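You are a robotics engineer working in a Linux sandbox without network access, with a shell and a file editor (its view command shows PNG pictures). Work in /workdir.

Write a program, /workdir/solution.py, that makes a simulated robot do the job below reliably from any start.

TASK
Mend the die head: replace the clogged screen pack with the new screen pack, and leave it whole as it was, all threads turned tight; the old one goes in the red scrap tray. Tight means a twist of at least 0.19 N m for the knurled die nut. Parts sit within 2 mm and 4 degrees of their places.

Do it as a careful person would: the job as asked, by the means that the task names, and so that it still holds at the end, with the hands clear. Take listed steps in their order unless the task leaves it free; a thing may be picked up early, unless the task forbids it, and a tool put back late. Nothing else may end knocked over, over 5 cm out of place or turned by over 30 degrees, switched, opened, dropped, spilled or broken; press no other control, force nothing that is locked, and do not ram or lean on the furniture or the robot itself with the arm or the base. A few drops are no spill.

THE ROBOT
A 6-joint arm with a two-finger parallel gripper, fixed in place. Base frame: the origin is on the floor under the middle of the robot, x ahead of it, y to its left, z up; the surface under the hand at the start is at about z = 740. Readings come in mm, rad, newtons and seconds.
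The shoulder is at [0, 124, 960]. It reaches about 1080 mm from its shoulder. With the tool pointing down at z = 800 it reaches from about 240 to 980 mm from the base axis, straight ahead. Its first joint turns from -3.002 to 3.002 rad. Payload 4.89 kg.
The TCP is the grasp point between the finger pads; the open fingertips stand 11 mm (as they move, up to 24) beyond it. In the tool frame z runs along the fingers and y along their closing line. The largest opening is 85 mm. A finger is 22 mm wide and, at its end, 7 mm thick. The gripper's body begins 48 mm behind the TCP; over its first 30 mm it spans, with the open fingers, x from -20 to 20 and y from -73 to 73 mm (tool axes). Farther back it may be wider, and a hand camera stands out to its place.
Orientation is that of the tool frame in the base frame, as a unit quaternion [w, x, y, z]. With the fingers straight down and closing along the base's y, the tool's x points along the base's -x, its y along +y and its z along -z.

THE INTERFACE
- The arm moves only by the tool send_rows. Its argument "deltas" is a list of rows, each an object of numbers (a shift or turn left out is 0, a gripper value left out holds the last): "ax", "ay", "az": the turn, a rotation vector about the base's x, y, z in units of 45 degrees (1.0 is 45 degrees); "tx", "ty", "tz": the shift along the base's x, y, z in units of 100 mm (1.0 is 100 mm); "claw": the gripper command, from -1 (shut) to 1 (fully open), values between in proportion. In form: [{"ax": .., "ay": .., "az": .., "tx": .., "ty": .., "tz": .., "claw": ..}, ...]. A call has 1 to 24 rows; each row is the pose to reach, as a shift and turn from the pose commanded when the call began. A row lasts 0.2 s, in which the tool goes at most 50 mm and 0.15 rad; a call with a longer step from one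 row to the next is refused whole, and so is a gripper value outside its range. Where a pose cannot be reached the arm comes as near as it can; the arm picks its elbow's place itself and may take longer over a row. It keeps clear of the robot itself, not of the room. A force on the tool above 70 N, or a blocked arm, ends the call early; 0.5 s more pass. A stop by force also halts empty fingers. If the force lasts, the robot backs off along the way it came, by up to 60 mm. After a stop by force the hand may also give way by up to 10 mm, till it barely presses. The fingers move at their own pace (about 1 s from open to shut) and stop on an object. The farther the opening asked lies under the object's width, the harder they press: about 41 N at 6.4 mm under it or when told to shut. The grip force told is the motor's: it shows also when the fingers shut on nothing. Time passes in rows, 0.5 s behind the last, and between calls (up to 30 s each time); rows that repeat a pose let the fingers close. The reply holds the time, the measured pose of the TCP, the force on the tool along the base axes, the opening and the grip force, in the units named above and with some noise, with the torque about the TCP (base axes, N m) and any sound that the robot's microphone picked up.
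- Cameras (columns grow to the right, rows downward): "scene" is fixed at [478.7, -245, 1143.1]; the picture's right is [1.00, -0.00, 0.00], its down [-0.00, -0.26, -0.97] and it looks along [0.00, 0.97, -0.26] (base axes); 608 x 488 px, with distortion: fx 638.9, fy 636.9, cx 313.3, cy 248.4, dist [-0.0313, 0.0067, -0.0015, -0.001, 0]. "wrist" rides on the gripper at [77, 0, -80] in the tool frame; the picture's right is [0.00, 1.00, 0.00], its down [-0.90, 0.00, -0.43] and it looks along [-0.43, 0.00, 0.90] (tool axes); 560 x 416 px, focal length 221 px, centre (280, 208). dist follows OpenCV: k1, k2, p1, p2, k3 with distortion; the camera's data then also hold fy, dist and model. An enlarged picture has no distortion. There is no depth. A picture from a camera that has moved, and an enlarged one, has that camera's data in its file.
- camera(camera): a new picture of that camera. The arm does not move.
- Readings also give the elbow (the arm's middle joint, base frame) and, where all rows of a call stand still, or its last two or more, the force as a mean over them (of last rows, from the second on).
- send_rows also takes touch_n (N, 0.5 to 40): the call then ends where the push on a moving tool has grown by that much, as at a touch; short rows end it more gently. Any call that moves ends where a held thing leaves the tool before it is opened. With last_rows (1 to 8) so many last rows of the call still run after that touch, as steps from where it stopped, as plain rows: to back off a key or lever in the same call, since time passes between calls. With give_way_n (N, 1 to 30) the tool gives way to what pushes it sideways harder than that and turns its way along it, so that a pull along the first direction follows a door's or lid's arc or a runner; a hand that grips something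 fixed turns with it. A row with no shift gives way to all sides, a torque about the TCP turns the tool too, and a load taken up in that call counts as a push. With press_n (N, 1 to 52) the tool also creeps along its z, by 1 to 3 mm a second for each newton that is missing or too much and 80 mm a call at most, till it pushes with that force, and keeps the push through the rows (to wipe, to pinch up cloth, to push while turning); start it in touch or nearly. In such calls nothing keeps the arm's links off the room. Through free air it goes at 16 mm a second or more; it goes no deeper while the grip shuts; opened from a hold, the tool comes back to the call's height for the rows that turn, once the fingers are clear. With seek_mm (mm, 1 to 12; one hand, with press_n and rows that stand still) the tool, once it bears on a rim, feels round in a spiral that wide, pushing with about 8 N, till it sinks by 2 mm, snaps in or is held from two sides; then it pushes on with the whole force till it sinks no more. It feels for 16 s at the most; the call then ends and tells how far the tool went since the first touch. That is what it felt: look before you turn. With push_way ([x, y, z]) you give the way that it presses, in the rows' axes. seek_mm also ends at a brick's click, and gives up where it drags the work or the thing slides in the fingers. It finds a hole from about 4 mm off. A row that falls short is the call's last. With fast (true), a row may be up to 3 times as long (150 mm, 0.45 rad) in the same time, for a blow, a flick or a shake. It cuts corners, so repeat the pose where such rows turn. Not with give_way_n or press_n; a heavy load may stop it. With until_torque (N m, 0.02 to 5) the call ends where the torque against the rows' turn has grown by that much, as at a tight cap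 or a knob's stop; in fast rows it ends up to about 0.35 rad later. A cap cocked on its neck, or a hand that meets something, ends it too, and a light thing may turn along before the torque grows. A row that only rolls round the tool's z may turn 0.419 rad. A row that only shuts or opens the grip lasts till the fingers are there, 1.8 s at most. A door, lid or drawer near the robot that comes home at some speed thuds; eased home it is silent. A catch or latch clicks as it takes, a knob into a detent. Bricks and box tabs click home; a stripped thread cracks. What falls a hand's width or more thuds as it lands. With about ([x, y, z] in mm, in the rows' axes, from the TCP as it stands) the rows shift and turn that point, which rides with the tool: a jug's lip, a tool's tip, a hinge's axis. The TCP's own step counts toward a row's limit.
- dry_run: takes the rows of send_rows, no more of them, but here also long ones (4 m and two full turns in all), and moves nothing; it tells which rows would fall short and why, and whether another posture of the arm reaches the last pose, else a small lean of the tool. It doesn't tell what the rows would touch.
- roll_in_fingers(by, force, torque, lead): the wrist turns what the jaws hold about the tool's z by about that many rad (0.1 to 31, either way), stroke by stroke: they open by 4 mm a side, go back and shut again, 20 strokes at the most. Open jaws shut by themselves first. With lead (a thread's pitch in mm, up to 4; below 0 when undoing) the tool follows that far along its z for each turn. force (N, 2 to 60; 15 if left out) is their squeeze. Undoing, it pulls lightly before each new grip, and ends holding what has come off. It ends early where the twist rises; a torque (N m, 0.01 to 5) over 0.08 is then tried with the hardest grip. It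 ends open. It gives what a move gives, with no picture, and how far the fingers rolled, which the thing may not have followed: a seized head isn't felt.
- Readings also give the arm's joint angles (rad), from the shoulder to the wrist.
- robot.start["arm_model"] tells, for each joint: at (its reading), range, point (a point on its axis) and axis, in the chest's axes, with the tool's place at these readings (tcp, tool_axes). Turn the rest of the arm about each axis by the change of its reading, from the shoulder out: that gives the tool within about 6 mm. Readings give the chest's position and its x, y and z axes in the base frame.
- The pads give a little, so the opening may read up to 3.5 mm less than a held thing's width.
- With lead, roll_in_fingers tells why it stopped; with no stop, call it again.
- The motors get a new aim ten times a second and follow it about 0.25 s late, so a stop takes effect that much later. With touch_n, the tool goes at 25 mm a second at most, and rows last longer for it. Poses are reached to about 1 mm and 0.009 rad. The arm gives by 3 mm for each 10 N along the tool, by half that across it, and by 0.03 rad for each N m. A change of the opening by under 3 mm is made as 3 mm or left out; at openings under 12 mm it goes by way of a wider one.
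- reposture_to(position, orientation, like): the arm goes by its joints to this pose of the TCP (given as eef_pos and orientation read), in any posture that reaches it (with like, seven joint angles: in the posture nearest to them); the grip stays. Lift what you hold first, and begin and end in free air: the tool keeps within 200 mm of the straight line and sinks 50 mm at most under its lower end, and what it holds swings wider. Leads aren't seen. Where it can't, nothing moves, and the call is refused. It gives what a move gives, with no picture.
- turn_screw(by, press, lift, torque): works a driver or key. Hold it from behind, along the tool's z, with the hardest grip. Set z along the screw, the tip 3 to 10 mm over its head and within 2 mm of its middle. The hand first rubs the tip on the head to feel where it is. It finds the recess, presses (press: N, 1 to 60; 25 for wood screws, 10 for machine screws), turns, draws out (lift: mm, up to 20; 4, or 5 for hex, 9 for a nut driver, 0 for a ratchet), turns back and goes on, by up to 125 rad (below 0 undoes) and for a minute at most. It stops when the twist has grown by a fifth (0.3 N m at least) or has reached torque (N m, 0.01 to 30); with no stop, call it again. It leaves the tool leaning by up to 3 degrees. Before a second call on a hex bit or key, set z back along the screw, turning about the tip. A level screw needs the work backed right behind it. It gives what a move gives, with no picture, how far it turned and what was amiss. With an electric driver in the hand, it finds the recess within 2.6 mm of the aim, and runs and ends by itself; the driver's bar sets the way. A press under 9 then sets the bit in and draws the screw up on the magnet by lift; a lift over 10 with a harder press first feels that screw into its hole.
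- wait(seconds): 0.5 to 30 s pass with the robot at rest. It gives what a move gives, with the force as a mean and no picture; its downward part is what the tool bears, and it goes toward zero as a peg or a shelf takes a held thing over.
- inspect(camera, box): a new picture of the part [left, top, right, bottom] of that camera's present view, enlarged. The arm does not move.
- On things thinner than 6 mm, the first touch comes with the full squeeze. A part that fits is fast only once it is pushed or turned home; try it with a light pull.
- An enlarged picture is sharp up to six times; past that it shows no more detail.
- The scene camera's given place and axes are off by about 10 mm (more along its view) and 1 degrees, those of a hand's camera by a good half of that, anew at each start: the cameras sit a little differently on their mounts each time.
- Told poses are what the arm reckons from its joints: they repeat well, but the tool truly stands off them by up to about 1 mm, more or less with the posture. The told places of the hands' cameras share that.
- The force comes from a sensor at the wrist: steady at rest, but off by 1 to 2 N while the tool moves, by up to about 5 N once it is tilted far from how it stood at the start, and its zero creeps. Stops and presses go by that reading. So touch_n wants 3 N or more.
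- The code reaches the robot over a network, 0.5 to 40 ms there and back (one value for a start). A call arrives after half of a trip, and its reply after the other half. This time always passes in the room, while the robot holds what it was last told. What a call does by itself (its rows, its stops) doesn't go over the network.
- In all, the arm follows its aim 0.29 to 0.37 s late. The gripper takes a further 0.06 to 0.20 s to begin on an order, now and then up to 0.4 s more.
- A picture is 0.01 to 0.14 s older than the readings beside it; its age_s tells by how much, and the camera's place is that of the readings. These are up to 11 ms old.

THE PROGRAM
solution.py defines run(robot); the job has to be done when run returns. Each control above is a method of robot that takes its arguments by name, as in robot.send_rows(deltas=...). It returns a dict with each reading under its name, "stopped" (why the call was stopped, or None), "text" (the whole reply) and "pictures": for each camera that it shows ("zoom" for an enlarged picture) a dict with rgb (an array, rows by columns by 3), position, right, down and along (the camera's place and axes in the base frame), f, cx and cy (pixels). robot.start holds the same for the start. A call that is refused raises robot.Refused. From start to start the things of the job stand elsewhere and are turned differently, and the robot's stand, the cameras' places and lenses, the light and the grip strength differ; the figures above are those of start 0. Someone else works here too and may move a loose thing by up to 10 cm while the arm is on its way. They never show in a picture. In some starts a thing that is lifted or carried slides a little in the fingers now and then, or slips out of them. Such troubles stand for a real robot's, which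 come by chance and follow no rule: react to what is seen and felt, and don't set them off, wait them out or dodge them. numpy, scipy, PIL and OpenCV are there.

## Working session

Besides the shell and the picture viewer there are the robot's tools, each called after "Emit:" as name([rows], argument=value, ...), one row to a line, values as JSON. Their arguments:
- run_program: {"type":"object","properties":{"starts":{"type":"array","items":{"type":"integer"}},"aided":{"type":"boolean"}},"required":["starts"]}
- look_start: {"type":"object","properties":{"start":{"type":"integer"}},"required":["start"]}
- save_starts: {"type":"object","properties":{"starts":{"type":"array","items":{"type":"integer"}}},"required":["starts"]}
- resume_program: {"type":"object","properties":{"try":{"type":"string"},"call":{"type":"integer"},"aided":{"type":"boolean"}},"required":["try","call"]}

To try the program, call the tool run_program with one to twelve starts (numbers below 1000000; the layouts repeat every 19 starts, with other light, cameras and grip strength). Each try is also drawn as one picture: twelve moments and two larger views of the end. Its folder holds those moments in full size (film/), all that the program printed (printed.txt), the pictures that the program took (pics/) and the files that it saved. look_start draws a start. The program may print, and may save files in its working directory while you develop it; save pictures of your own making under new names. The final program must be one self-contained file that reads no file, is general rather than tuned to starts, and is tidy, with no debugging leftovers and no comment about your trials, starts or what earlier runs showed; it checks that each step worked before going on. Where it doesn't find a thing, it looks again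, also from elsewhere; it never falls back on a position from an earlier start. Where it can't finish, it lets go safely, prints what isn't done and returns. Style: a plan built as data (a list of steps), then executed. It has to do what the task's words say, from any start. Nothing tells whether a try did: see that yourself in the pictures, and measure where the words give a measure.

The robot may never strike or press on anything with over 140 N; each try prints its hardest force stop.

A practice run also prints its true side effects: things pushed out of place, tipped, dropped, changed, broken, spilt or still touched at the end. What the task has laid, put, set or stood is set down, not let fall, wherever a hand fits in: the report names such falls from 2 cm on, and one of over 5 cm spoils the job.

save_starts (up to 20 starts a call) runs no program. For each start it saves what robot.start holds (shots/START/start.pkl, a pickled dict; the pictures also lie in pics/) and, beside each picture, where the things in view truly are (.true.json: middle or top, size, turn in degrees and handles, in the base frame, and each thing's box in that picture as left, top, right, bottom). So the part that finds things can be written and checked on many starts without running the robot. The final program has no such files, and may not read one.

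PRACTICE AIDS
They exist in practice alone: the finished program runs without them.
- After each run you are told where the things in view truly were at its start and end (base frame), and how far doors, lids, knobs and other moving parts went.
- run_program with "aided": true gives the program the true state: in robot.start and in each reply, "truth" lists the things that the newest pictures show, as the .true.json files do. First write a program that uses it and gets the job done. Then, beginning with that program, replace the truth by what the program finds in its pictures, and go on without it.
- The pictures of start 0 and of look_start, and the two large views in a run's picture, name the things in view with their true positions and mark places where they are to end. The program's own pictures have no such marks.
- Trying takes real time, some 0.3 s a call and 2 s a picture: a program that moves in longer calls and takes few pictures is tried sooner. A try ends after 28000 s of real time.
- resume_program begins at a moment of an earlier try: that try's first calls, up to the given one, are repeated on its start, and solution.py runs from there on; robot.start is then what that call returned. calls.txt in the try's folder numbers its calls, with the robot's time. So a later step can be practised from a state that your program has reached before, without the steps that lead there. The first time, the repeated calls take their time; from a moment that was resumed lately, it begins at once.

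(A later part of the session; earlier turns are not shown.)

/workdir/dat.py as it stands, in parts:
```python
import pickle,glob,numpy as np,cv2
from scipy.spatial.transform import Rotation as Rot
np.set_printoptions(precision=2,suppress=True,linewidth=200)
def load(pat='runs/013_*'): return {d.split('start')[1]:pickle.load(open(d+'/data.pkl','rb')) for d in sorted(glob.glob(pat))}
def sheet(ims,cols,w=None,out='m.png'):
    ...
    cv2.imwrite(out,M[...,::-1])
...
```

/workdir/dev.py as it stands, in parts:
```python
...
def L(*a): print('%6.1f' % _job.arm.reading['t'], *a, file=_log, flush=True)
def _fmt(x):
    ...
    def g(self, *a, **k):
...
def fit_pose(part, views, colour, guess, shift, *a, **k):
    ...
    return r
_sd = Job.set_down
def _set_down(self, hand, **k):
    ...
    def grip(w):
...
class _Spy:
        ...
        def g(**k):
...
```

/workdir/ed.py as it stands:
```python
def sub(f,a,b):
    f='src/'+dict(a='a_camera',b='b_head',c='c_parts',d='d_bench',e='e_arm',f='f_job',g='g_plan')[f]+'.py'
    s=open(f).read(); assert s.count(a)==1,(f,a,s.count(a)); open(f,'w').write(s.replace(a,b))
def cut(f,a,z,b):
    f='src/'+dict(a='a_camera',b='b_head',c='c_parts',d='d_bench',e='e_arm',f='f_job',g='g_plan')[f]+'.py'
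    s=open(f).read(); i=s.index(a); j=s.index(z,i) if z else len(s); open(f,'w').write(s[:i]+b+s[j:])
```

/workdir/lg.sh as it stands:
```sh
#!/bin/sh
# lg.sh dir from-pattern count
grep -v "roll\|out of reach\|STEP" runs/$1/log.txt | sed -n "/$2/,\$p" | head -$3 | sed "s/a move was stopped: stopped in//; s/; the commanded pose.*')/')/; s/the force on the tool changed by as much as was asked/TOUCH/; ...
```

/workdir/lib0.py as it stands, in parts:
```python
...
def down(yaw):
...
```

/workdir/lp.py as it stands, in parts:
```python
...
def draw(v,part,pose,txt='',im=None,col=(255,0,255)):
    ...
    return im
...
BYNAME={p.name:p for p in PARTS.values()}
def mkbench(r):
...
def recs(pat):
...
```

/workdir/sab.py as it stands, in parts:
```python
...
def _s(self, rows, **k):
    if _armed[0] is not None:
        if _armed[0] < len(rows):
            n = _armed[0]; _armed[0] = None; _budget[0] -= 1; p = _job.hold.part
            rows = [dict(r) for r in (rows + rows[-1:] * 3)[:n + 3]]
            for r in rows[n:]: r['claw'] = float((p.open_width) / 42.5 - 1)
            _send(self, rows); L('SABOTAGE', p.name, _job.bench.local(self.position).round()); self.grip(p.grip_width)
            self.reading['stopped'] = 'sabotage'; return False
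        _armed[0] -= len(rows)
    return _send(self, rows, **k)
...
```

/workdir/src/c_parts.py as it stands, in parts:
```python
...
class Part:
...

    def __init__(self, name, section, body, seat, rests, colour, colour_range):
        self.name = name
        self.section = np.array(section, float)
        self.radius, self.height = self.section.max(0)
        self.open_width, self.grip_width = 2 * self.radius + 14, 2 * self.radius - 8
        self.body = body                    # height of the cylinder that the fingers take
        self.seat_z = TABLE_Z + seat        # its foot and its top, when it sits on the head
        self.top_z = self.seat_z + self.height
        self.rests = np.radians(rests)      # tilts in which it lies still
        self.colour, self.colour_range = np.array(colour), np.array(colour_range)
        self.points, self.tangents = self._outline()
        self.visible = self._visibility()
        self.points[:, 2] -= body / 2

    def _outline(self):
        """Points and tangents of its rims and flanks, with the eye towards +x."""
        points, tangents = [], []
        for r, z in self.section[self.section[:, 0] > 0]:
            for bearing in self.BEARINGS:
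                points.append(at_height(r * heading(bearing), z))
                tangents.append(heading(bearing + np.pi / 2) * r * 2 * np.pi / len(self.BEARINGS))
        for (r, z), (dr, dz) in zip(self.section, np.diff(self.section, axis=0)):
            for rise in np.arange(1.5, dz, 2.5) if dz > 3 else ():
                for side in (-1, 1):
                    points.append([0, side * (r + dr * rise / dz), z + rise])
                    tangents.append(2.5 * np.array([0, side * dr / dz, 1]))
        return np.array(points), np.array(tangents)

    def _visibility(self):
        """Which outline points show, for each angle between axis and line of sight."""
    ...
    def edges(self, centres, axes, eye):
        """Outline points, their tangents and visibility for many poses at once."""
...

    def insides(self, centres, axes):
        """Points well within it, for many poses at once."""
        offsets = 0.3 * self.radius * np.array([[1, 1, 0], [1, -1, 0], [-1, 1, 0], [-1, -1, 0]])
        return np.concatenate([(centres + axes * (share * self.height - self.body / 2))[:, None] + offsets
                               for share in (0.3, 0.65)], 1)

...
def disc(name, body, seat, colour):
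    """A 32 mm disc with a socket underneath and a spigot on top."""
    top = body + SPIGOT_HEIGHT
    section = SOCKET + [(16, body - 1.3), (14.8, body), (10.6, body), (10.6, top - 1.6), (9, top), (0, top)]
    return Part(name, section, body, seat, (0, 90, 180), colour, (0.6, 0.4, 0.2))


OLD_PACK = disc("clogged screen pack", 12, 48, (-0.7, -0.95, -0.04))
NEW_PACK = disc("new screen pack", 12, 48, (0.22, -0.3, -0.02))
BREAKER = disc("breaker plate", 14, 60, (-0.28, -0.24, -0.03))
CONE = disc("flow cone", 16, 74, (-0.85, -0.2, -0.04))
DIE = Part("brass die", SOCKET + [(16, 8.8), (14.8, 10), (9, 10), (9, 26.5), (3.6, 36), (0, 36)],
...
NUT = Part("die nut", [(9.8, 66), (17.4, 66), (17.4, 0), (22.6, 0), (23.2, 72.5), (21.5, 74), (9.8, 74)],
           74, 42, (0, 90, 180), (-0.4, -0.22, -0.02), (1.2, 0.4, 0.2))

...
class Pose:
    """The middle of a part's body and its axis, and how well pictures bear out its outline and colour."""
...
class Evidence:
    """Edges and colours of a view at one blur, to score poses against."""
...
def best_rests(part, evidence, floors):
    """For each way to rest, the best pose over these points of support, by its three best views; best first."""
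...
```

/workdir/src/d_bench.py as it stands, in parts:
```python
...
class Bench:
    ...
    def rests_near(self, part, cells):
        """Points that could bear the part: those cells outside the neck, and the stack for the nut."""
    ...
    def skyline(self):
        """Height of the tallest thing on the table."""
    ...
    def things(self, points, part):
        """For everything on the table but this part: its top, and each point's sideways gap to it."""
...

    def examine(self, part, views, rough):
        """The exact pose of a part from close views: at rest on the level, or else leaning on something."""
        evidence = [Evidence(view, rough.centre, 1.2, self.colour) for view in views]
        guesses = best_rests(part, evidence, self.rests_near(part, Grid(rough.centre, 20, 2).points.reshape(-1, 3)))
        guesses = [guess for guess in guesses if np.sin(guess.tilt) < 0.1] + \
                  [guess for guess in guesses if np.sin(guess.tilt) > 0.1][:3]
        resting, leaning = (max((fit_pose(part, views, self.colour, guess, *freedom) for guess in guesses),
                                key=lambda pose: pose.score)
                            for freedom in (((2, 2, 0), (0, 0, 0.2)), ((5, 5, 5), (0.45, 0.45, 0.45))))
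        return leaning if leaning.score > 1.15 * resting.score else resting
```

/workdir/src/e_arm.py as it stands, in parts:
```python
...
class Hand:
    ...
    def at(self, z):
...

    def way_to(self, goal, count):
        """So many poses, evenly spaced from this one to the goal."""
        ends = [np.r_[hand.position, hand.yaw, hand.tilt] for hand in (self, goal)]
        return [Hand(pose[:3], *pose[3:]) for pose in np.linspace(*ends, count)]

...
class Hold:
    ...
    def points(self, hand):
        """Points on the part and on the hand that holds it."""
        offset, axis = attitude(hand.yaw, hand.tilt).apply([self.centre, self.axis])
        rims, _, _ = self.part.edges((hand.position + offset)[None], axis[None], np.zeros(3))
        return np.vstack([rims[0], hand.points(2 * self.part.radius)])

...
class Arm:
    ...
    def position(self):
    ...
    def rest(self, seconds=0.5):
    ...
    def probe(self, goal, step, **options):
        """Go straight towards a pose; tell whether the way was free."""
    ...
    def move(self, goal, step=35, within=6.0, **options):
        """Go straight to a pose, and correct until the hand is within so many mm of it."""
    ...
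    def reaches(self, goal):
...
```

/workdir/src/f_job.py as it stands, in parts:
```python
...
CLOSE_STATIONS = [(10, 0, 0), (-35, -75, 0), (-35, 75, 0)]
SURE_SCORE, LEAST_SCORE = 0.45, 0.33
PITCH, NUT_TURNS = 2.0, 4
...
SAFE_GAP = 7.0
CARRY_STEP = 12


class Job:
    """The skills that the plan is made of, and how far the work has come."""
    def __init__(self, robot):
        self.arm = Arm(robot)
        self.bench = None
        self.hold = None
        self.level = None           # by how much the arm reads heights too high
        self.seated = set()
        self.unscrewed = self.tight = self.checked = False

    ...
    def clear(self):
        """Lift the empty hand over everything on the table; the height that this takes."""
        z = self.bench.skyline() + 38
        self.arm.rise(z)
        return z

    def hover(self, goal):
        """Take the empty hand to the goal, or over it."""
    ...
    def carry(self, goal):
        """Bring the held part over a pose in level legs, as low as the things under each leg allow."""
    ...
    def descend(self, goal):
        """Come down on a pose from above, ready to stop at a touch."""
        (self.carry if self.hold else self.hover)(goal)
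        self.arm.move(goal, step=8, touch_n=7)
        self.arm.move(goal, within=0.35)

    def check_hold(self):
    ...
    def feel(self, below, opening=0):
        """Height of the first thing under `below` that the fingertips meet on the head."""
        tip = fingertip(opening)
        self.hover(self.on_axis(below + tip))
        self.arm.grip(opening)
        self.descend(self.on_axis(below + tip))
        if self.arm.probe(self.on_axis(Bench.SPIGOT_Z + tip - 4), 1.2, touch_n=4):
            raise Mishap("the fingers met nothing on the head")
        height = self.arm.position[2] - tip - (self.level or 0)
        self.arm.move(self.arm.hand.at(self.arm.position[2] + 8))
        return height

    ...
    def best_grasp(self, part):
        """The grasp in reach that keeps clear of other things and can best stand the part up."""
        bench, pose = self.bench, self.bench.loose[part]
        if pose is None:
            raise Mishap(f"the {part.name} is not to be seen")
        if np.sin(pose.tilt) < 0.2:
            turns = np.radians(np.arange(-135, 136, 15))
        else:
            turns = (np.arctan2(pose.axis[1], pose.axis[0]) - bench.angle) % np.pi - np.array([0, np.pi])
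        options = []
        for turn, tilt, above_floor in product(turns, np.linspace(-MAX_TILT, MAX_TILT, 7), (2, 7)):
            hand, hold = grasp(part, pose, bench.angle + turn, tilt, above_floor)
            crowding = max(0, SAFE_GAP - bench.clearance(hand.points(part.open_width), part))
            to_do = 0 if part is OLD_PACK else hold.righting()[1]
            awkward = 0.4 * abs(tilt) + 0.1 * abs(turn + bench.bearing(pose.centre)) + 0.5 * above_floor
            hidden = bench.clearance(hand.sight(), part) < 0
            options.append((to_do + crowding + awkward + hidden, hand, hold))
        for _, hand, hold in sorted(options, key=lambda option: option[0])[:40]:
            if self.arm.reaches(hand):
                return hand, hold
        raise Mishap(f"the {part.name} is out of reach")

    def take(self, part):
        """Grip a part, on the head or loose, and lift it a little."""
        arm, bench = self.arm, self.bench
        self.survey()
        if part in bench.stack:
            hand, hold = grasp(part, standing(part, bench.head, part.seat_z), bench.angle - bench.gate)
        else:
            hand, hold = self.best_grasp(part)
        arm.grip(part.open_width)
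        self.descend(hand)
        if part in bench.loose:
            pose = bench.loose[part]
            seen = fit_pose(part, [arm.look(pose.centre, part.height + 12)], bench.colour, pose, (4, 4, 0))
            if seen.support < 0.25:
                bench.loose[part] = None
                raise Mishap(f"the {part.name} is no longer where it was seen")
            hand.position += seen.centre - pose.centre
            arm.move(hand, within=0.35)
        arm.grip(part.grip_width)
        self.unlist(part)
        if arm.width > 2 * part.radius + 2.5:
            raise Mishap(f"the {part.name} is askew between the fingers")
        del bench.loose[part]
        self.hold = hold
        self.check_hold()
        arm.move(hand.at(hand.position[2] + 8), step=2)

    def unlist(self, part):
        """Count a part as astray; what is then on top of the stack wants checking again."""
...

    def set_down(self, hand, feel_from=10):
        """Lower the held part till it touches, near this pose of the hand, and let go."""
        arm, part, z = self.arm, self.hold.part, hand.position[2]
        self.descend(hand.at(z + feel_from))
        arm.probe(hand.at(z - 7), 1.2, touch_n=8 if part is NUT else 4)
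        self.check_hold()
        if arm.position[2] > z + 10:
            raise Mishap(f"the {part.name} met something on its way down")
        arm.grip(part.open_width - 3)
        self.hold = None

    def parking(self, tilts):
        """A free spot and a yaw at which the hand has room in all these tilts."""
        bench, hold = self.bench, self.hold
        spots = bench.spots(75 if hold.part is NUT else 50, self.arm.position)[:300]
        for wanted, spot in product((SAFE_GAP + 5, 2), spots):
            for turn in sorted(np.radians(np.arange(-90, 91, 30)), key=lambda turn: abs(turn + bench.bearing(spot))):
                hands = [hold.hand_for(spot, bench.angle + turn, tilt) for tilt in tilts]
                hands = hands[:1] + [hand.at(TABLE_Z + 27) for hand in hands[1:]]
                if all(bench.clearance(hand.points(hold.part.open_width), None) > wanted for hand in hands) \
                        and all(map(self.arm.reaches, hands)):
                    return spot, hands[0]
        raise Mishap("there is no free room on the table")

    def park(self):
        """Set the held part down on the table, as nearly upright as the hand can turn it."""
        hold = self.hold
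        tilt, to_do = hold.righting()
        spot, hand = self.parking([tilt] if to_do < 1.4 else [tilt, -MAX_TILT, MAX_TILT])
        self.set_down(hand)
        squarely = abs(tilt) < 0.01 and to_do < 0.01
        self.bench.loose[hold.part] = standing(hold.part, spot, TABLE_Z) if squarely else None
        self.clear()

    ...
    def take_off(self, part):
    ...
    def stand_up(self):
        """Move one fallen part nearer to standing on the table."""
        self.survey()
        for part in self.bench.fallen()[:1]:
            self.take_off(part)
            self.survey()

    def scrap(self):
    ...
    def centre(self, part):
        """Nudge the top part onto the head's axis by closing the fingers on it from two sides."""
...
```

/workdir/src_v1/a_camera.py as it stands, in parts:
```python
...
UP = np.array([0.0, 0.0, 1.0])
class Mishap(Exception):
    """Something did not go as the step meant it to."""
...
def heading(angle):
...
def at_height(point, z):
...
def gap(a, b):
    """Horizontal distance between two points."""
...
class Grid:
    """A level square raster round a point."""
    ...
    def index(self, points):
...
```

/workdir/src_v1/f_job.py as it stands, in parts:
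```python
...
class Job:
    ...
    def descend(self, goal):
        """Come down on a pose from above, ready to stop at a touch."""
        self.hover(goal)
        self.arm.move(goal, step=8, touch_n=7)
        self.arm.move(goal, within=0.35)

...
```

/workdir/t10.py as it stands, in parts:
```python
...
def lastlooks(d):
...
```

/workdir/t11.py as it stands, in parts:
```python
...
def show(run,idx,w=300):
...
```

View /workdir/m.png

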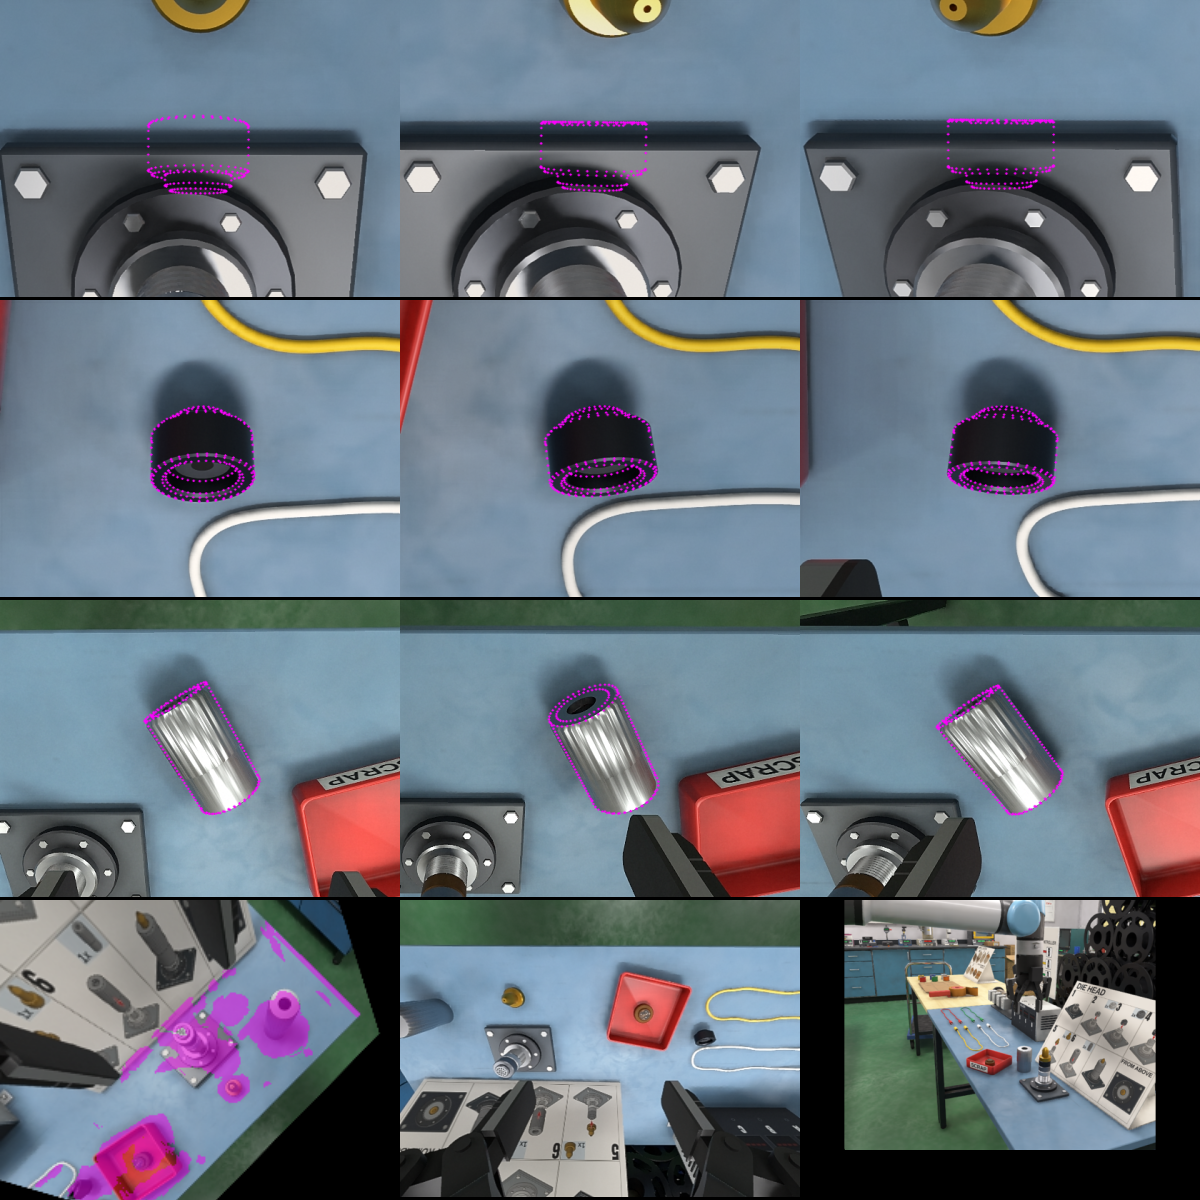

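```bash
cd /workdir; cat runs/016_start3004/printed.txt | head -5; python3 - <<'E'
from ed import *
sub('c','(0, 90, 180), colour, (0.6, 0.4, 0.2))','(0, 90, 139, 180), colour, (0.7, 0.4, 0.2))')
sub('c','(-0.85, -0.2, -0.04)','(-1.1, -0.17, -0.04)')
sub('c','(-0.28, -0.24, -0.03)','(-0.38, -0.24, -0.03)')
sub('c','(0.22, -0.3, -0.02)','(0.2, -0.3, -0.02)')
sub('c','''    def insides(self''','''    def rims(self, centre, axis):
        """Points all round it, in one pose."""
        return self.edges(centre[None], axis[None], np.zeros(3))[0][0]

    def insides(self''')
sub('e','''        rims, _, _ = self.part.edges((hand.position + offset)[None], axis[None], np.zeros(3))
        return np.vstack([rims[0], hand.points(2 * self.part.radius)])''','''        return np.vstack([self.part.rims(hand.position + offset, axis), hand.points(2 * self.part.radius)])''')
cut('d','    def examine(',None,'''    def sunk(self, part, pose):
        """Whether the pose would put the part into the table, the plate or the flange."""
        points = part.rims(pose.centre, pose.axis)
        return any(np.any((points[:, 2] < top - 4) & (gaps < -4)) for top, gaps in self.things(points, part)[:3])

    def examine(self, part, views, rough):
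        """The exact pose of a part from close views: at rest on the level, or else leaning on something."""
        evidence = [Evidence(view, rough.centre, 1.2, self.colour) for view in views]
        guesses = []
        for guess in best_rests(part, evidence, self.rests_near(part, Grid(rough.centre, 20, 2).points.reshape(-1, 3))):
            if np.sin(guess.tilt) < 0.1 or len(guesses) < 5 and all(guess.axis @ g.axis < 0.85 for g in guesses):
                guesses.append(guess)
        best = Pose(rough.centre, rough.axis)
        for shift, turn, margin in (((2, 2, 0), (0, 0, 0.2), 1), ((5, 5, 5), (0.45, 0.45, 0.45), 1.15)):
            fits = [fit_pose(part, views, self.colour, guess, shift, turn) for guess in guesses]
            better = [pose for pose in fits if pose.score > margin * best.score and not self.sunk(part, pose)]
            best = max(better, key=lambda pose: pose.score, default=best)
        return best
''')
sub('f','SURE_SCORE, LEAST_SCORE = 0.45, 0.33','SURE_SCORE, LEAST_SCORE = 0.43, 0.33')
sub('f','Bench.SPIGOT_Z + tip - 4','Bench.SPIGOT_Z + tip - 10')
sub('f','seen.support < 0.25','seen.support < 0.19')
sub('f','''        (self.carry if self.hold else self.hover)(goal)
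''','''        self.hover(goal)
''')
sub('f','"""Come down on a pose from above, ready to stop at a touch."""','"""Bring the empty hand down on a pose from above, ready to stop at a touch."""')
cut('f','    def set_down(','    def parking(','''    def lower(self, hand, feel_from=10):
        """Bring the held part down till it touches; tell whether that was about at this pose of the hand."""
        arm, z = self.arm, hand.position[2]
        self.carry(hand)
        if arm.probe(hand.at(z + feel_from), 8, touch_n=7):
            arm.move(hand.at(z + feel_from), within=0.35)
            arm.probe(hand.at(z - 7), 1.2, touch_n=8 if self.hold.part is NUT else 4)
        self.check_hold()
        return arm.position[2] < z + 9

    def release(self):
        self.arm.grip(self.hold.part.open_width - 3)
        self.hold = None

    def set_down(self, hand, feel_from=10):
        if not self.lower(hand, feel_from):
            raise Mishap(f"the {self.hold.part.name} met something on its way down")
        self.release()

    def can_approach(self, hand):
        """Whether the arm reaches a pose, and the place over it from which it comes down."""
        return self.arm.reaches(hand) and self.arm.reaches(hand.at(self.bench.skyline() + HEADROOM))

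''')
sub('f','all(map(self.arm.reaches, hands))','all(map(self.can_approach, hands))')
sub('f','''        self.set_down(hand)
        squarely = abs(tilt) < 0.01 and to_do < 0.01
''','''        squarely = self.lower(hand) and abs(tilt) < 0.01 and to_do < 0.01
        self.release()
''')
sub('f','z = self.bench.skyline() + 38','z = self.bench.skyline() + HEADROOM')
sub('f','CARRY_STEP = 12\n','CARRY_STEP = 12\nHEADROOM = 38               # of the empty hand\'s TCP over the tallest thing\n')
sub('f','''            options.append((to_do + crowding + awkward + hidden, hand, hold))
        for _, hand, hold in sorted(options, key=lambda option: option[0])[:40]:
            if self.arm.reaches(hand):
                return hand, hold''','''            tried = sum(hand.is_near(other) for other in self.grasps)
            options.append((to_do + crowding + awkward + hidden + 1.5 * tried, hand, hold))
        for _, hand, hold in sorted(options, key=lambda option: option[0]):
            if self.can_approach(hand):
                self.grasps.append(hand)
                return hand, hold''')
sub('f','''        self.seated = set()
''','''        self.grasps = []            # those tried since a part was last lifted
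        self.seated = set()
''')
sub('f','''        arm.move(hand.at(hand.position[2] + 8), step=2)
''','''        arm.move(hand.at(hand.position[2] + 8), step=2)
        self.grasps.clear()
''')
sub('e','''    def way_to(self''','''    def is_near(self, other):
        return np.linalg.norm(self.position - other.position) < 4 and abs(self.yaw - other.yaw) < 0.4

    def way_to(self''')
sub('f','''                self.take_off(part)
                self.unlist(part)
''','''                self.take_off(part)
                bench.loose = dict.fromkeys(bench.loose)
''')
s=open('dev.py').read()
i=s.index('_sd = Job.set_down'); j=s.index('_roll = ')
s=s[:i]+'''_sd = Job.lower
def _lower(self, hand, *a, **k):
    r = _sd(self, hand, *a, **k); L('lower', self.hold.part.name, _fmt(hand), 'off', self.arm.position - hand.position, r); return r
Job.lower = _lower
'''+s[j:]
open('dev.py','w').write(s)
s=open('sab.py').read().replace("self.grip(p.grip_width)","self.rest(1); self.grip(p.grip_width)"); open('sab.py','w').write(s)
E
cat > t12.py <<'E'
from lp import *
import sys
k=int(sys.argv[1]); n=0; last=None
for r in recs('runs/0[12][90]_*'):
    if r['kind']!='examine': continue
    c,a=r['arg']; T=r['T']
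    if abs(a[2])>.99 and r['out'][2]>.45: continue
    key=(r['run'],tuple(np.round(c/12)))
    if last is None: last=set()
    if key in last: continue
    last.add(key); n+=1
    if n%2!=k: continue
    b=mkbench(r); p=BYNAME[r['part']]; t0=time.time(); q=b.examine(p,r['views'],Pose(c,a))
    d=T and gap(q.centre,T['centre'])
    print(r['run'],round(r['t']),p.name[:7],'T',T and (round(d),T['tilt'],T['yaw']),'tilt %.0f az %.0f z %.0f s %.2f*%.2f was %.2f %.0fs'%(np.degrees(q.tilt),np.degrees(np.arctan2(q.axis[1],q.axis[0])),q.centre[2],q.support,q.likeness,r['out'][2],time.time()-t0),flush=True)
E
export OMP_NUM_THREADS=1; (timeout 560 python3 t12.py 0 > /tmp/a & timeout 560 python3 t12.py 1 > /tmp/b; wait); sort /tmp/a /tmp/b
```

```text
Traceback (most recent call last):
4004 309 die nut T (0, 90, -35.0) tilt 90 az -125 z 763 s 0.41*0.99 was 0.41 16s
4004 344 die nut T (38, 90, -35.0) tilt 90 az -131 z 763 s 0.16*0.96 was 0.28 14s
4004 378 die nut T (21, 90, -35.0) tilt 94 az -98 z 764 s 0.16*0.99 was 0.25 13s
4004 410 die nut T (37, 90, -35.0) tilt 90 az -127 z 763 s 0.16*0.94 was 0.28 10s
4015 335 die nut T (1, 90, -147.0) tilt 90 az 122 z 763 s 0.40*0.95 was 0.38 12s
4015 369 die nut T (29, 90, -147.0) tilt 98 az -148 z 766 s 0.30*0.97 was 0.30 13s
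4015 404 die nut T (0, 90, -147.0) tilt 90 az 123 z 763 s 0.47*0.96 was 0.45 15s
4015 439 die nut T (1, 90, -147.0) tilt 90 az 122 z 763 s 0.39*0.95 was 0.37 15s
4018 332 die nut T (1, 90, -3.0) tilt 90 az 87 z 763 s 0.55*0.98 was 0.54 17s
4018 471 die nut T (1, 90, 165.0) tilt 90 az 75 z 763 s 0.40*0.98 was 0.39 16s
4018 506 die nut T (23, 90, 165.0) tilt 90 az -97 z 763 s 0.15*1.00 was 0.19 15s
4018 541 die nut T (126, 90, 165.0) tilt 53 az 47 z 780 s 0.18*0.85 was 0.22 16s
4018 576 die nut T (223, 90, 165.0) tilt 106 az -135 z 768 s 0.25*0.80 was 0.20 14s
4018 718 die nut T (1, 90, 165.0) tilt 90 az -105 z 762 s 0.45*0.98 was 0.44 15s
4018 789 die nut T (1, 90, 165.0) tilt 89 az -106 z 762 s 0.44*0.98 was 0.43 15s
4018 936 die nut T (1, 90, -41.0) tilt 90 az 50 z 763 s 0.48*0.98 was 0.47 14s
4020 647 flow co T (339, 139, -18.0) tilt 117 az -134 z 757 s 0.36*0.99 was 0.38 17s
4020 681 flow co T (1, 139, -18.0) tilt 139 az -135 z 756 s 0.66*0.82 was 0.21 13s
4020 712 flow co T (337, 139, -18.0) tilt 66 az 46 z 759 s 0.37*0.96 was 0.39 18s
4020 738 flow co T (350, 139, -18.0) tilt 111 az -130 z 760 s 0.34*0.98 was 0.36 17s
```

```bash
cd /workdir; cat > t13.py <<'E'
from lp import *
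import copy
def ridged(bs,z0=34):
    p=copy.copy(NUT); P=[[23.1*np.cos(b),23.1*np.sin(b),z] for b in np.radians(bs) for z in np.arange(z0,71,2.5)]
    p.points,p.tangents=NUT._outline(); p.points=np.vstack([p.points,P]); p.tangents=np.vstack([p.tangents,[[0,0,2.5]]*len(P)])
    p.visible=p._visibility(); p.points[:,2]-=37; return p
M=[NUT,ridged([-20,20]),ridged([-30,-10,10,30],44)]
seen=set()
for r in recs('runs/0[12][90]_*'):
    if r['kind']!='examine' or r['part']!='die nut' or r['out'][2]<.36: continue
    c,a=r['out'][:2]; b=mkbench(r); s=''
    for p in M:
        s+=' | '+' '.join('%.2f'%fit_pose(p,r['views'],b.colour,Pose(c,a*k),(2,2,0),(0,0,.1),blurs=(.7,.25)).support for k in (1,-1))
    print(r['run'],round(r['t']),'tilt %.0f az %.0f'%(np.degrees(np.arccos(a[2])),np.degrees(np.arctan2(a[1],a[0]))),s)
E
python3 t13.py
```

```text
4004 309 tilt 90 az -125  | 0.41 0.40 | 0.41 0.39 | 0.43 0.38
4004 516 tilt 0 az 0  | 0.55 0.31 | 0.53 0.29 | 0.51 0.28
4015 335 tilt 90 az 122  | 0.40 0.38 | 0.42 0.39 | 0.46 0.37
4015 404 tilt 90 az 123  | 0.47 0.40 | 0.49 0.42 | 0.49 0.38
4015 439 tilt 90 az 122  | 0.39 0.36 | 0.44 0.36 | 0.43 0.35
4015 598 tilt 0 az 0  | 0.49 0.30 | 0.47 0.28 | 0.46 0.27
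4018 332 tilt 90 az 87  | 0.55 0.39 | 0.55 0.39 | 0.53 0.39
4018 471 tilt 90 az 75  | 0.40 0.37 | 0.40 0.38 | 0.37 0.41
4018 684 tilt 90 az 74  | 0.41 0.38 | 0.41 0.40 | 0.39 0.42
4018 718 tilt 90 az -105  | 0.45 0.38 | 0.45 0.38 | 0.45 0.36
4018 789 tilt 89 az -106  | 0.44 0.34 | 0.46 0.35 | 0.45 0.34
4018 936 tilt 90 az 50  | 0.48 0.47 | 0.45 0.46 | 0.44 0.47
4018 1076 tilt 178 az -121  | 0.63 0.35 | 0.59 0.33 | 0.57 0.32
4018 1169 tilt 178 az -128  | 0.63 0.35 | 0.59 0.33 | 0.57 0.32
4018 1259 tilt 178 az -145  | 0.63 0.35 | 0.59 0.33 | 0.57 0.32
```

```bash
cd /workdir; python3 - <<'E'
from ed import *
sub('c','colour, colour_range):','colour, colour_range, knurl=()):')
sub('c','self.points, self.tangents = self._outline()','self.points, self.tangents = self._outline(knurl)')
sub('c','''    def _outline(self):
        """Points and tangents of its rims and flanks, with the eye towards +x."""''','''    def _outline(self, knurl):
        """Points and tangents of its rims, flanks and knurled heights, with the eye towards +x."""''')
sub('c','''        return np.array(points), np.array(tangents)''','''        for z, bearing in product(knurl, np.radians([-30, -10, 10, 30])):
            points.append(at_height(self.radius * heading(bearing), z))
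            tangents.append(2.5 * UP)
        return np.array(points), np.array(tangents)''')
sub('c','(1.2, 0.4, 0.2))','(1.2, 0.4, 0.2), knurl=np.arange(44, 71, 2.5))')
E
./lg.sh 020_start4018 "^1076" 4 150; python3 - <<'E'
from t10 import *
from t11 import show
ims=show('020_start4018',[1076])
L=list(lastlooks('runs/020_start4018'))
R=[r for r in recs('runs/020_start4018') if r['kind']=='examine']
for (l,p,v,xyz,col),t in zip((L[-3],L[1],L[0]),(1076,471,332)):
    r=min(R,key=lambda r:abs(r['t']-t)); ims.append(draw(v,p,Pose(*r['out'][:2])))
sheet(ims,3,400)
E
```

```text
1076.5 examine (die nut Pose([499.8 657.2 777. ] tilt 180 az 0 s 0.68*1.00)) -> Pose([499.3 657.1 774.5] tilt 178 az -121 s 0.63*0.89)
1090.2 best_grasp (die nut) -> (Hand([489.4 662.8 786. ] -30 -45) Hold([ 0. 0. 16.3] [ 0.71 -0.03 0.71]))
1105.7 lastlook die nut shift [-0.26 4.48 0. ] s 0.15
1105.7 MISHAP ('the die nut is no longer where it was seen') Hand([489.4 662.5 786. ] -30 -45) w 60.3 ['stand_up', 'take_off', 'take']
1076 ([500.0, 658.0, 777.0], 179, -74.0) [array([-1.02, -0.2 , -0.01], dtype=float32), array([-0.83, -0.05, -0.01], dtype=float32), array([-0.93, -0.27, -0.12], dtype=float32)]
```

View /workdir/m.png

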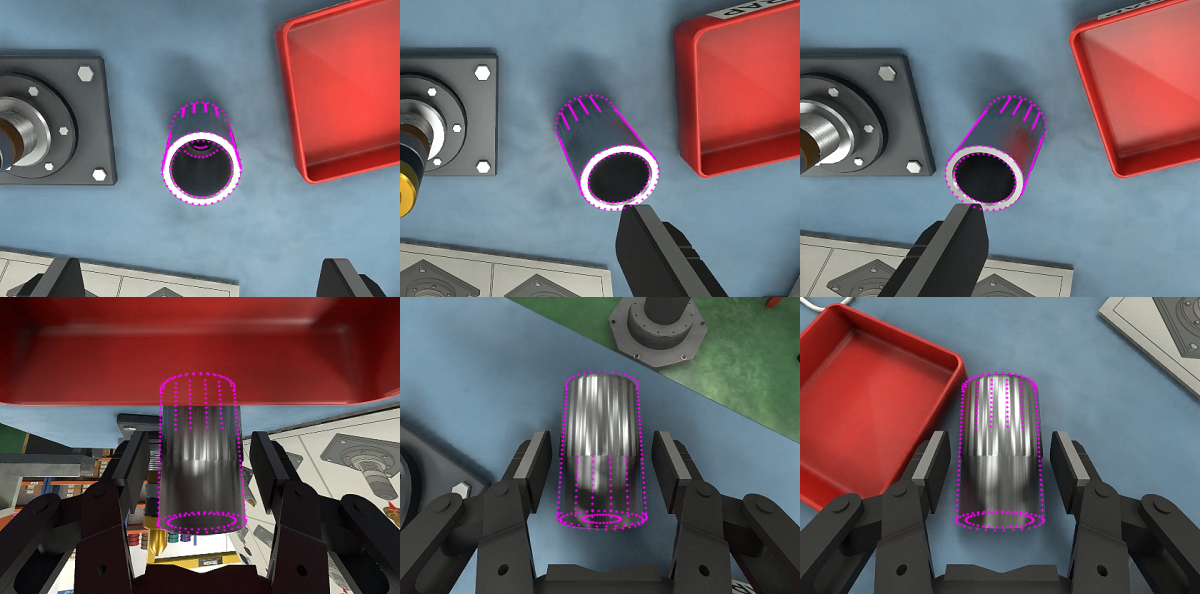

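```bash
cd /workdir; ls; cat build.sh; wc -l src/*; cat src/a_camera.py src/b_head.py
```

```text
build.sh
cal.pkl
dat.py
dev.py
ed.py
exp.py
exp2.py
exp3.py
geo.py
lg.sh
lib0.py
lp.py
m.png
m2.png
m3.png
mont.py
pics
runs
sab.py
shots
solution.py
src
src_v1
start0
t1.py
t10.py
t11.py
t12.py
t13.py
t2.py
t3.py
t4.py
t5.py
t6.py
t7.py
t8.py
t9.py
#!/bin/sh
# build.sh [extra files]
cat src/[a-g]_*.py "$@" > solution.py && python3 -c "import solution"
  134 src/a_camera.py
  133 src/b_head.py
  194 src/c_parts.py
  160 src/d_bench.py
  230 src/e_arm.py
  429 src/f_job.py
   63 src/g_plan.py
 1343 total
"""Replace the screen pack of the die head. Lengths in mm, forces in N, base frame."""
from collections import Counter
from dataclasses import dataclass
from itertools import product
from typing import Callable

import cv2
import numpy as np
from scipy import ndimage
from scipy.optimize import least_squares
from scipy.spatial.transform import Rotation

TABLE_Z = 740.0
UP = np.array([0.0, 0.0, 1.0])


class Mishap(Exception):
    """Something did not go as the step meant it to."""


def unit(v):
    return v / np.linalg.norm(v, axis=-1, keepdims=True)


def heading(angle):
    return np.array([np.cos(angle), np.sin(angle), 0.0])


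def level_axes(angle):
    """Columns: the heading, its left and up."""
    return np.column_stack([heading(angle), heading(angle + np.pi / 2), UP])


def at_height(point, z):
    return np.array([point[0], point[1], z], float)


def gap(a, b):
    """Horizontal distance between two points."""
    return float(np.hypot(a[0] - b[0], a[1] - b[1]))


# ------------------------------------------------------------------- pictures

class View:
    """A picture with its camera; `mount` corrects the told place (shift, turn)."""

    def __init__(self, picture, mount=np.zeros(6)):
        axes = np.array([picture["right"], picture["down"], picture["along"]]).T
        self.picture = picture
        self.rgb = picture.get("rgb")
        self.axes = (Rotation.from_matrix(axes) * Rotation.from_rotvec(mount[3:])).as_matrix()
        self.origin = picture["position"] + axes @ mount[:3]
        self.f = picture["f"]
        self.centre = np.array([picture["cx"], picture["cy"]])

    def project(self, points):
        local = (points - self.origin) @ self.axes
        return self.centre + self.f * local[..., :2] / np.maximum(local[..., 2:], 1.0)

    def on_plane(self, pixel, z):
        ray = self.axes @ np.append((pixel - self.centre) / self.f, 1.0)
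        return self.origin + ray * (z - self.origin[2]) / ray[2]

    def sample(self, points, image=None):
        """Values of the picture at a 2-D array of world points; 0 outside it."""
        pixels = self.project(points).astype(np.float32)
        image = self.rgb if image is None else image
        return cv2.remap(image.astype(np.float32), pixels, None, cv2.INTER_LINEAR)


class Grid:
    """A level square raster round a point."""

    def __init__(self, centre, half, cell):
        self.cell = cell
        ticks = np.arange(-half, half + cell / 2, cell)
        x, y = np.meshgrid(centre[0] + ticks, centre[1] + ticks, indexing="ij")
        self.points = np.dstack([x, y, np.full_like(x, centre[2])])

    def index(self, points):
        steps = (points[..., :2] - self.points[0, 0, :2]) / self.cell
        steps = np.clip(np.rint(steps).astype(int), 0, len(self.points) - 1)
        return steps[..., 0], steps[..., 1]

    def distance_from(self, point):
        return np.linalg.norm(self.points[..., :2] - point[:2], axis=-1)

    def room(self, mask):
        """Distance from each cell to the nearest one outside the mask."""
        return ndimage.distance_transform_edt(np.pad(mask, 1))[1:-1, 1:-1] * self.cell

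    def ring_mean(self, image, inner, outer):
        n = int(np.ceil(outer / self.cell))
        radius = np.hypot(*np.mgrid[-n:n + 1, -n:n + 1]) * self.cell
        ring = ((radius >= inner) & (radius <= outer)).astype(np.float32)
        return cv2.filter2D(image.astype(np.float32), -1, ring / ring.sum())

    def blob_centre(self, image, seed, level):
        """Middle and area of the patch above `level` that holds the seed cell."""
        labels, _ = ndimage.label(image > level)
        patch = labels == labels[seed]
        return self.points[patch].mean(0), patch.sum() * self.cell ** 2


def peak(image):
    return np.unravel_index(np.argmax(image), image.shape)


def hull(mask):
    """The convex hull of a mask, as a mask."""
    corners = cv2.convexHull(cv2.findNonZero(mask.astype(np.uint8)))
    return cv2.fillConvexPoly(np.zeros(mask.shape, np.uint8), corners, 1) > 0


def tint(rgb, table_colour):
    """Brightness, blueness and greenness, compared with the table top."""
    r, g, b = np.moveaxis(np.log((rgb + 8.0) / (table_colour + 8.0)), -1, 0)
    return np.stack([(r + g + b) / 3, b - r, g - (r + b) / 2], -1)


def is_table(rgb, table_colour):
    return np.all(np.abs(tint(rgb, table_colour)) < [0.7, 0.12, 0.08], -1)


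def is_red(rgb):
    r, g, b = np.moveaxis(rgb.astype(np.float32), -1, 0)
    return (r > 50) & (r > 1.45 * g) & (r > 1.4 * b) & (g < b + 0.17 * r)


def is_brass(rgb):
    r, g, b = np.moveaxis(rgb.astype(np.float32), -1, 0)
    return (r > 35) & (b < 0.62 * r) & (g > 0.6 * r) & (g > b + 0.2 * r) & (g < 1.15 * r)


# ------------------------------------------------------ the tray and the head

BOLTS = np.array([[37, 49], [37, -49], [-37, -49], [-37, 49]], float)
BOLT_Z = TABLE_Z + 12.5
DIE_TIP_Z = TABLE_Z + 126.0


@dataclass
class Tray:
    centre: np.ndarray
    angle: float

    HALF = 55.0
    FLOOR_Z = TABLE_Z + 4
    RIM_Z = TABLE_Z + 30

    def reach(self, points):
        """Half the side of the square round its middle on which each point lies."""
        return np.abs((points - self.centre) @ level_axes(self.angle)[:, :2]).max(-1)


def find_tray(view, near, span):
    """The red square of the tray's size that stands on the table; or None."""
    labels, count = ndimage.label(ndimage.binary_opening(is_red(view.rgb), iterations=2))
    red = np.zeros(labels.shape, bool)
    for label in range(1, count + 1):
        red |= hull(labels == label)
    grid = Grid(at_height(near, TABLE_Z), span, 2)
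    footprint = np.minimum(view.sample(grid.points, red), view.sample(grid.points + UP * (Tray.RIM_Z - TABLE_Z), red))
    labels, count = ndimage.label(footprint > 0.5)
    best, least = None, 0.3
    for label in range(1, count + 1):
        cells = grid.points[labels == label][:, :2].astype(np.float32)
        middle, sides, degrees = cv2.minAreaRect(cells)
        misfit = np.abs(np.array(sides) / (2 * Tray.HALF) - 1).max()
        if misfit < least:
            best, least = Tray(at_height(middle, Tray.FLOOR_Z), np.radians(degrees)), misfit
    return best


def colour_round(view, tray):
    """The colour of the table top round the tray."""
    grid = Grid(at_height(tray.centre, TABLE_Z), 110, 2)
    return np.median(view.sample(grid.points)[np.abs(grid.distance_from(tray.centre) - 97) < 12], 0)


def bolt_places(centre, angle):
    return at_height(centre, BOLT_Z) + BOLTS @ level_axes(angle)[:, :2].T


def bolt_contrast(view, grid):
    """How much each cell looks like a bright bolt head on a dark plate."""
    grey = view.sample(grid.points).min(-1)
    spot, ring = grid.ring_mean(grey, 0, 3.5), grid.ring_mean(grey, 6, 8.5)
    seen = grid.ring_mean(grey > 0, 0, 7) > 0.98
    return grey, (spot - ring) / (spot + ring + 20) * seen


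def match_bolts(contrast, grid, angles):
    """Score and angle of the best bolt pattern centred on every cell."""
    contrast = np.clip(contrast, 0, 0.3)
    scores = []
    for angle in angles:
        shifts = bolt_places(np.zeros(3), angle)[:, :2] / grid.cell
        scores.append(sum(ndimage.shift(contrast, -np.rint(s), order=0) for s in shifts))
    return np.max(scores, 0), np.asarray(angles)[np.argmax(scores, 0)]


def find_head(view, near, table_colour):
    """Rough axis and angle of the head, by its bolts and the table round it; or None."""
    grid = Grid(at_height(near, BOLT_Z), 380, 1.5)
    _, contrast = bolt_contrast(view, grid)
    table = is_table(view.sample(grid.points), table_colour)
    outward = np.arctan2(near[1], near[0])
    score, angles = match_bolts(ndimage.maximum_filter(contrast, 3), grid, outward + np.radians(np.arange(-90, 90, 3)))
    score *= (grid.ring_mean(table, 76, 100) > 0.4) & (grid.ring_mean(table, 0, 45) < 0.25)
    best = peak(score)
    return (grid.points[best], angles[best]) if score[best] > 0.6 else None


def head_marks(view, centre, angle, slack):
    """Pixels of the plate's bolts (keys 0 to 3) and of the die's bore (key 4)."""
    grid = Grid(at_height(centre, BOLT_Z), 90, 0.5)
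    _, contrast = bolt_contrast(view, grid)
    score, angles = match_bolts(contrast, grid, angle + np.radians(np.arange(-6, 7, 1.5)))
    best = peak(score * (grid.distance_from(centre) < 25))
    marks = {}
    for key, place in enumerate(bolt_places(grid.points[best], angles[best])):
        patch = Grid(place, 16, 0.2)
        grey, contrast = bolt_contrast(view, patch)
        seed = peak(contrast * (patch.distance_from(place) < slack))
        if contrast[seed] > 0.08:
            level = (grey[seed] + np.percentile(grey[grey > 0], 35)) / 2
            middle, area = patch.blob_centre(grey, seed, level)
            if 35 < area < 80:
                marks[key] = view.project(middle)
    patch = Grid(at_height(grid.points[best], DIE_TIP_Z), 14, 0.1)
    rgb = view.sample(patch.points)
    red = ndimage.gaussian_filter(rgb[..., 0], 2)
    ring = patch.ring_mean(red, 1.9, 2.9)
    depth = (1 - patch.ring_mean(red, 0, 0.8) / (ring + 5)) * (patch.ring_mean(is_brass(rgb), 1.9, 6) > 0.5)
    seed = peak(depth)
    if depth[seed] > 0.3:
        middle, area = patch.blob_centre(-red, seed, -(red[seed] + ring[seed]) / 2)
        if area < 9:
            marks[4] = view.project(middle)
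    return marks


def calibrate(pictures, centre, angle):
    """Fit the hand camera's mount and the head's place to several pictures.

    Returns the mount, the head's axis, its angle and whether the fit is sound.
    """
    def misfit(x, marks):
        places = np.vstack([bolt_places(x[6:8], x[8]), at_height(x[6:8], DIE_TIP_Z)])
        errors = [x[:3] / 20, x[3:6] / 0.03]
        for picture, found in zip(pictures, marks):
            pixels = View(picture, x[:6]).project(places)
            errors += [pixels[key] - pixel for key, pixel in found.items()]
        return np.concatenate(errors)

    x = np.r_[np.zeros(6), centre[:2], angle]
    for slack, loss in ((7.0, "soft_l1"), (4.0, "soft_l1"), (2.5, "cauchy")):
        marks = [head_marks(View(p, x[:6]), x[6:8], x[8], slack) for p in pictures]
        fit = least_squares(misfit, x, loss=loss, args=(marks,),
                            x_scale=[1, 1, 1, 0.01, 0.01, 0.01, 1, 1, 0.01])
        x = fit.x
    agreeing = np.sum(np.hypot(*fit.fun[6:].reshape(-1, 2).T) < 1.5)
    sound = agreeing >= 14 and sum(4 in found for found in marks) >= 2
    return x[:6], at_height(x[6:8], TABLE_Z), x[8], sound
```

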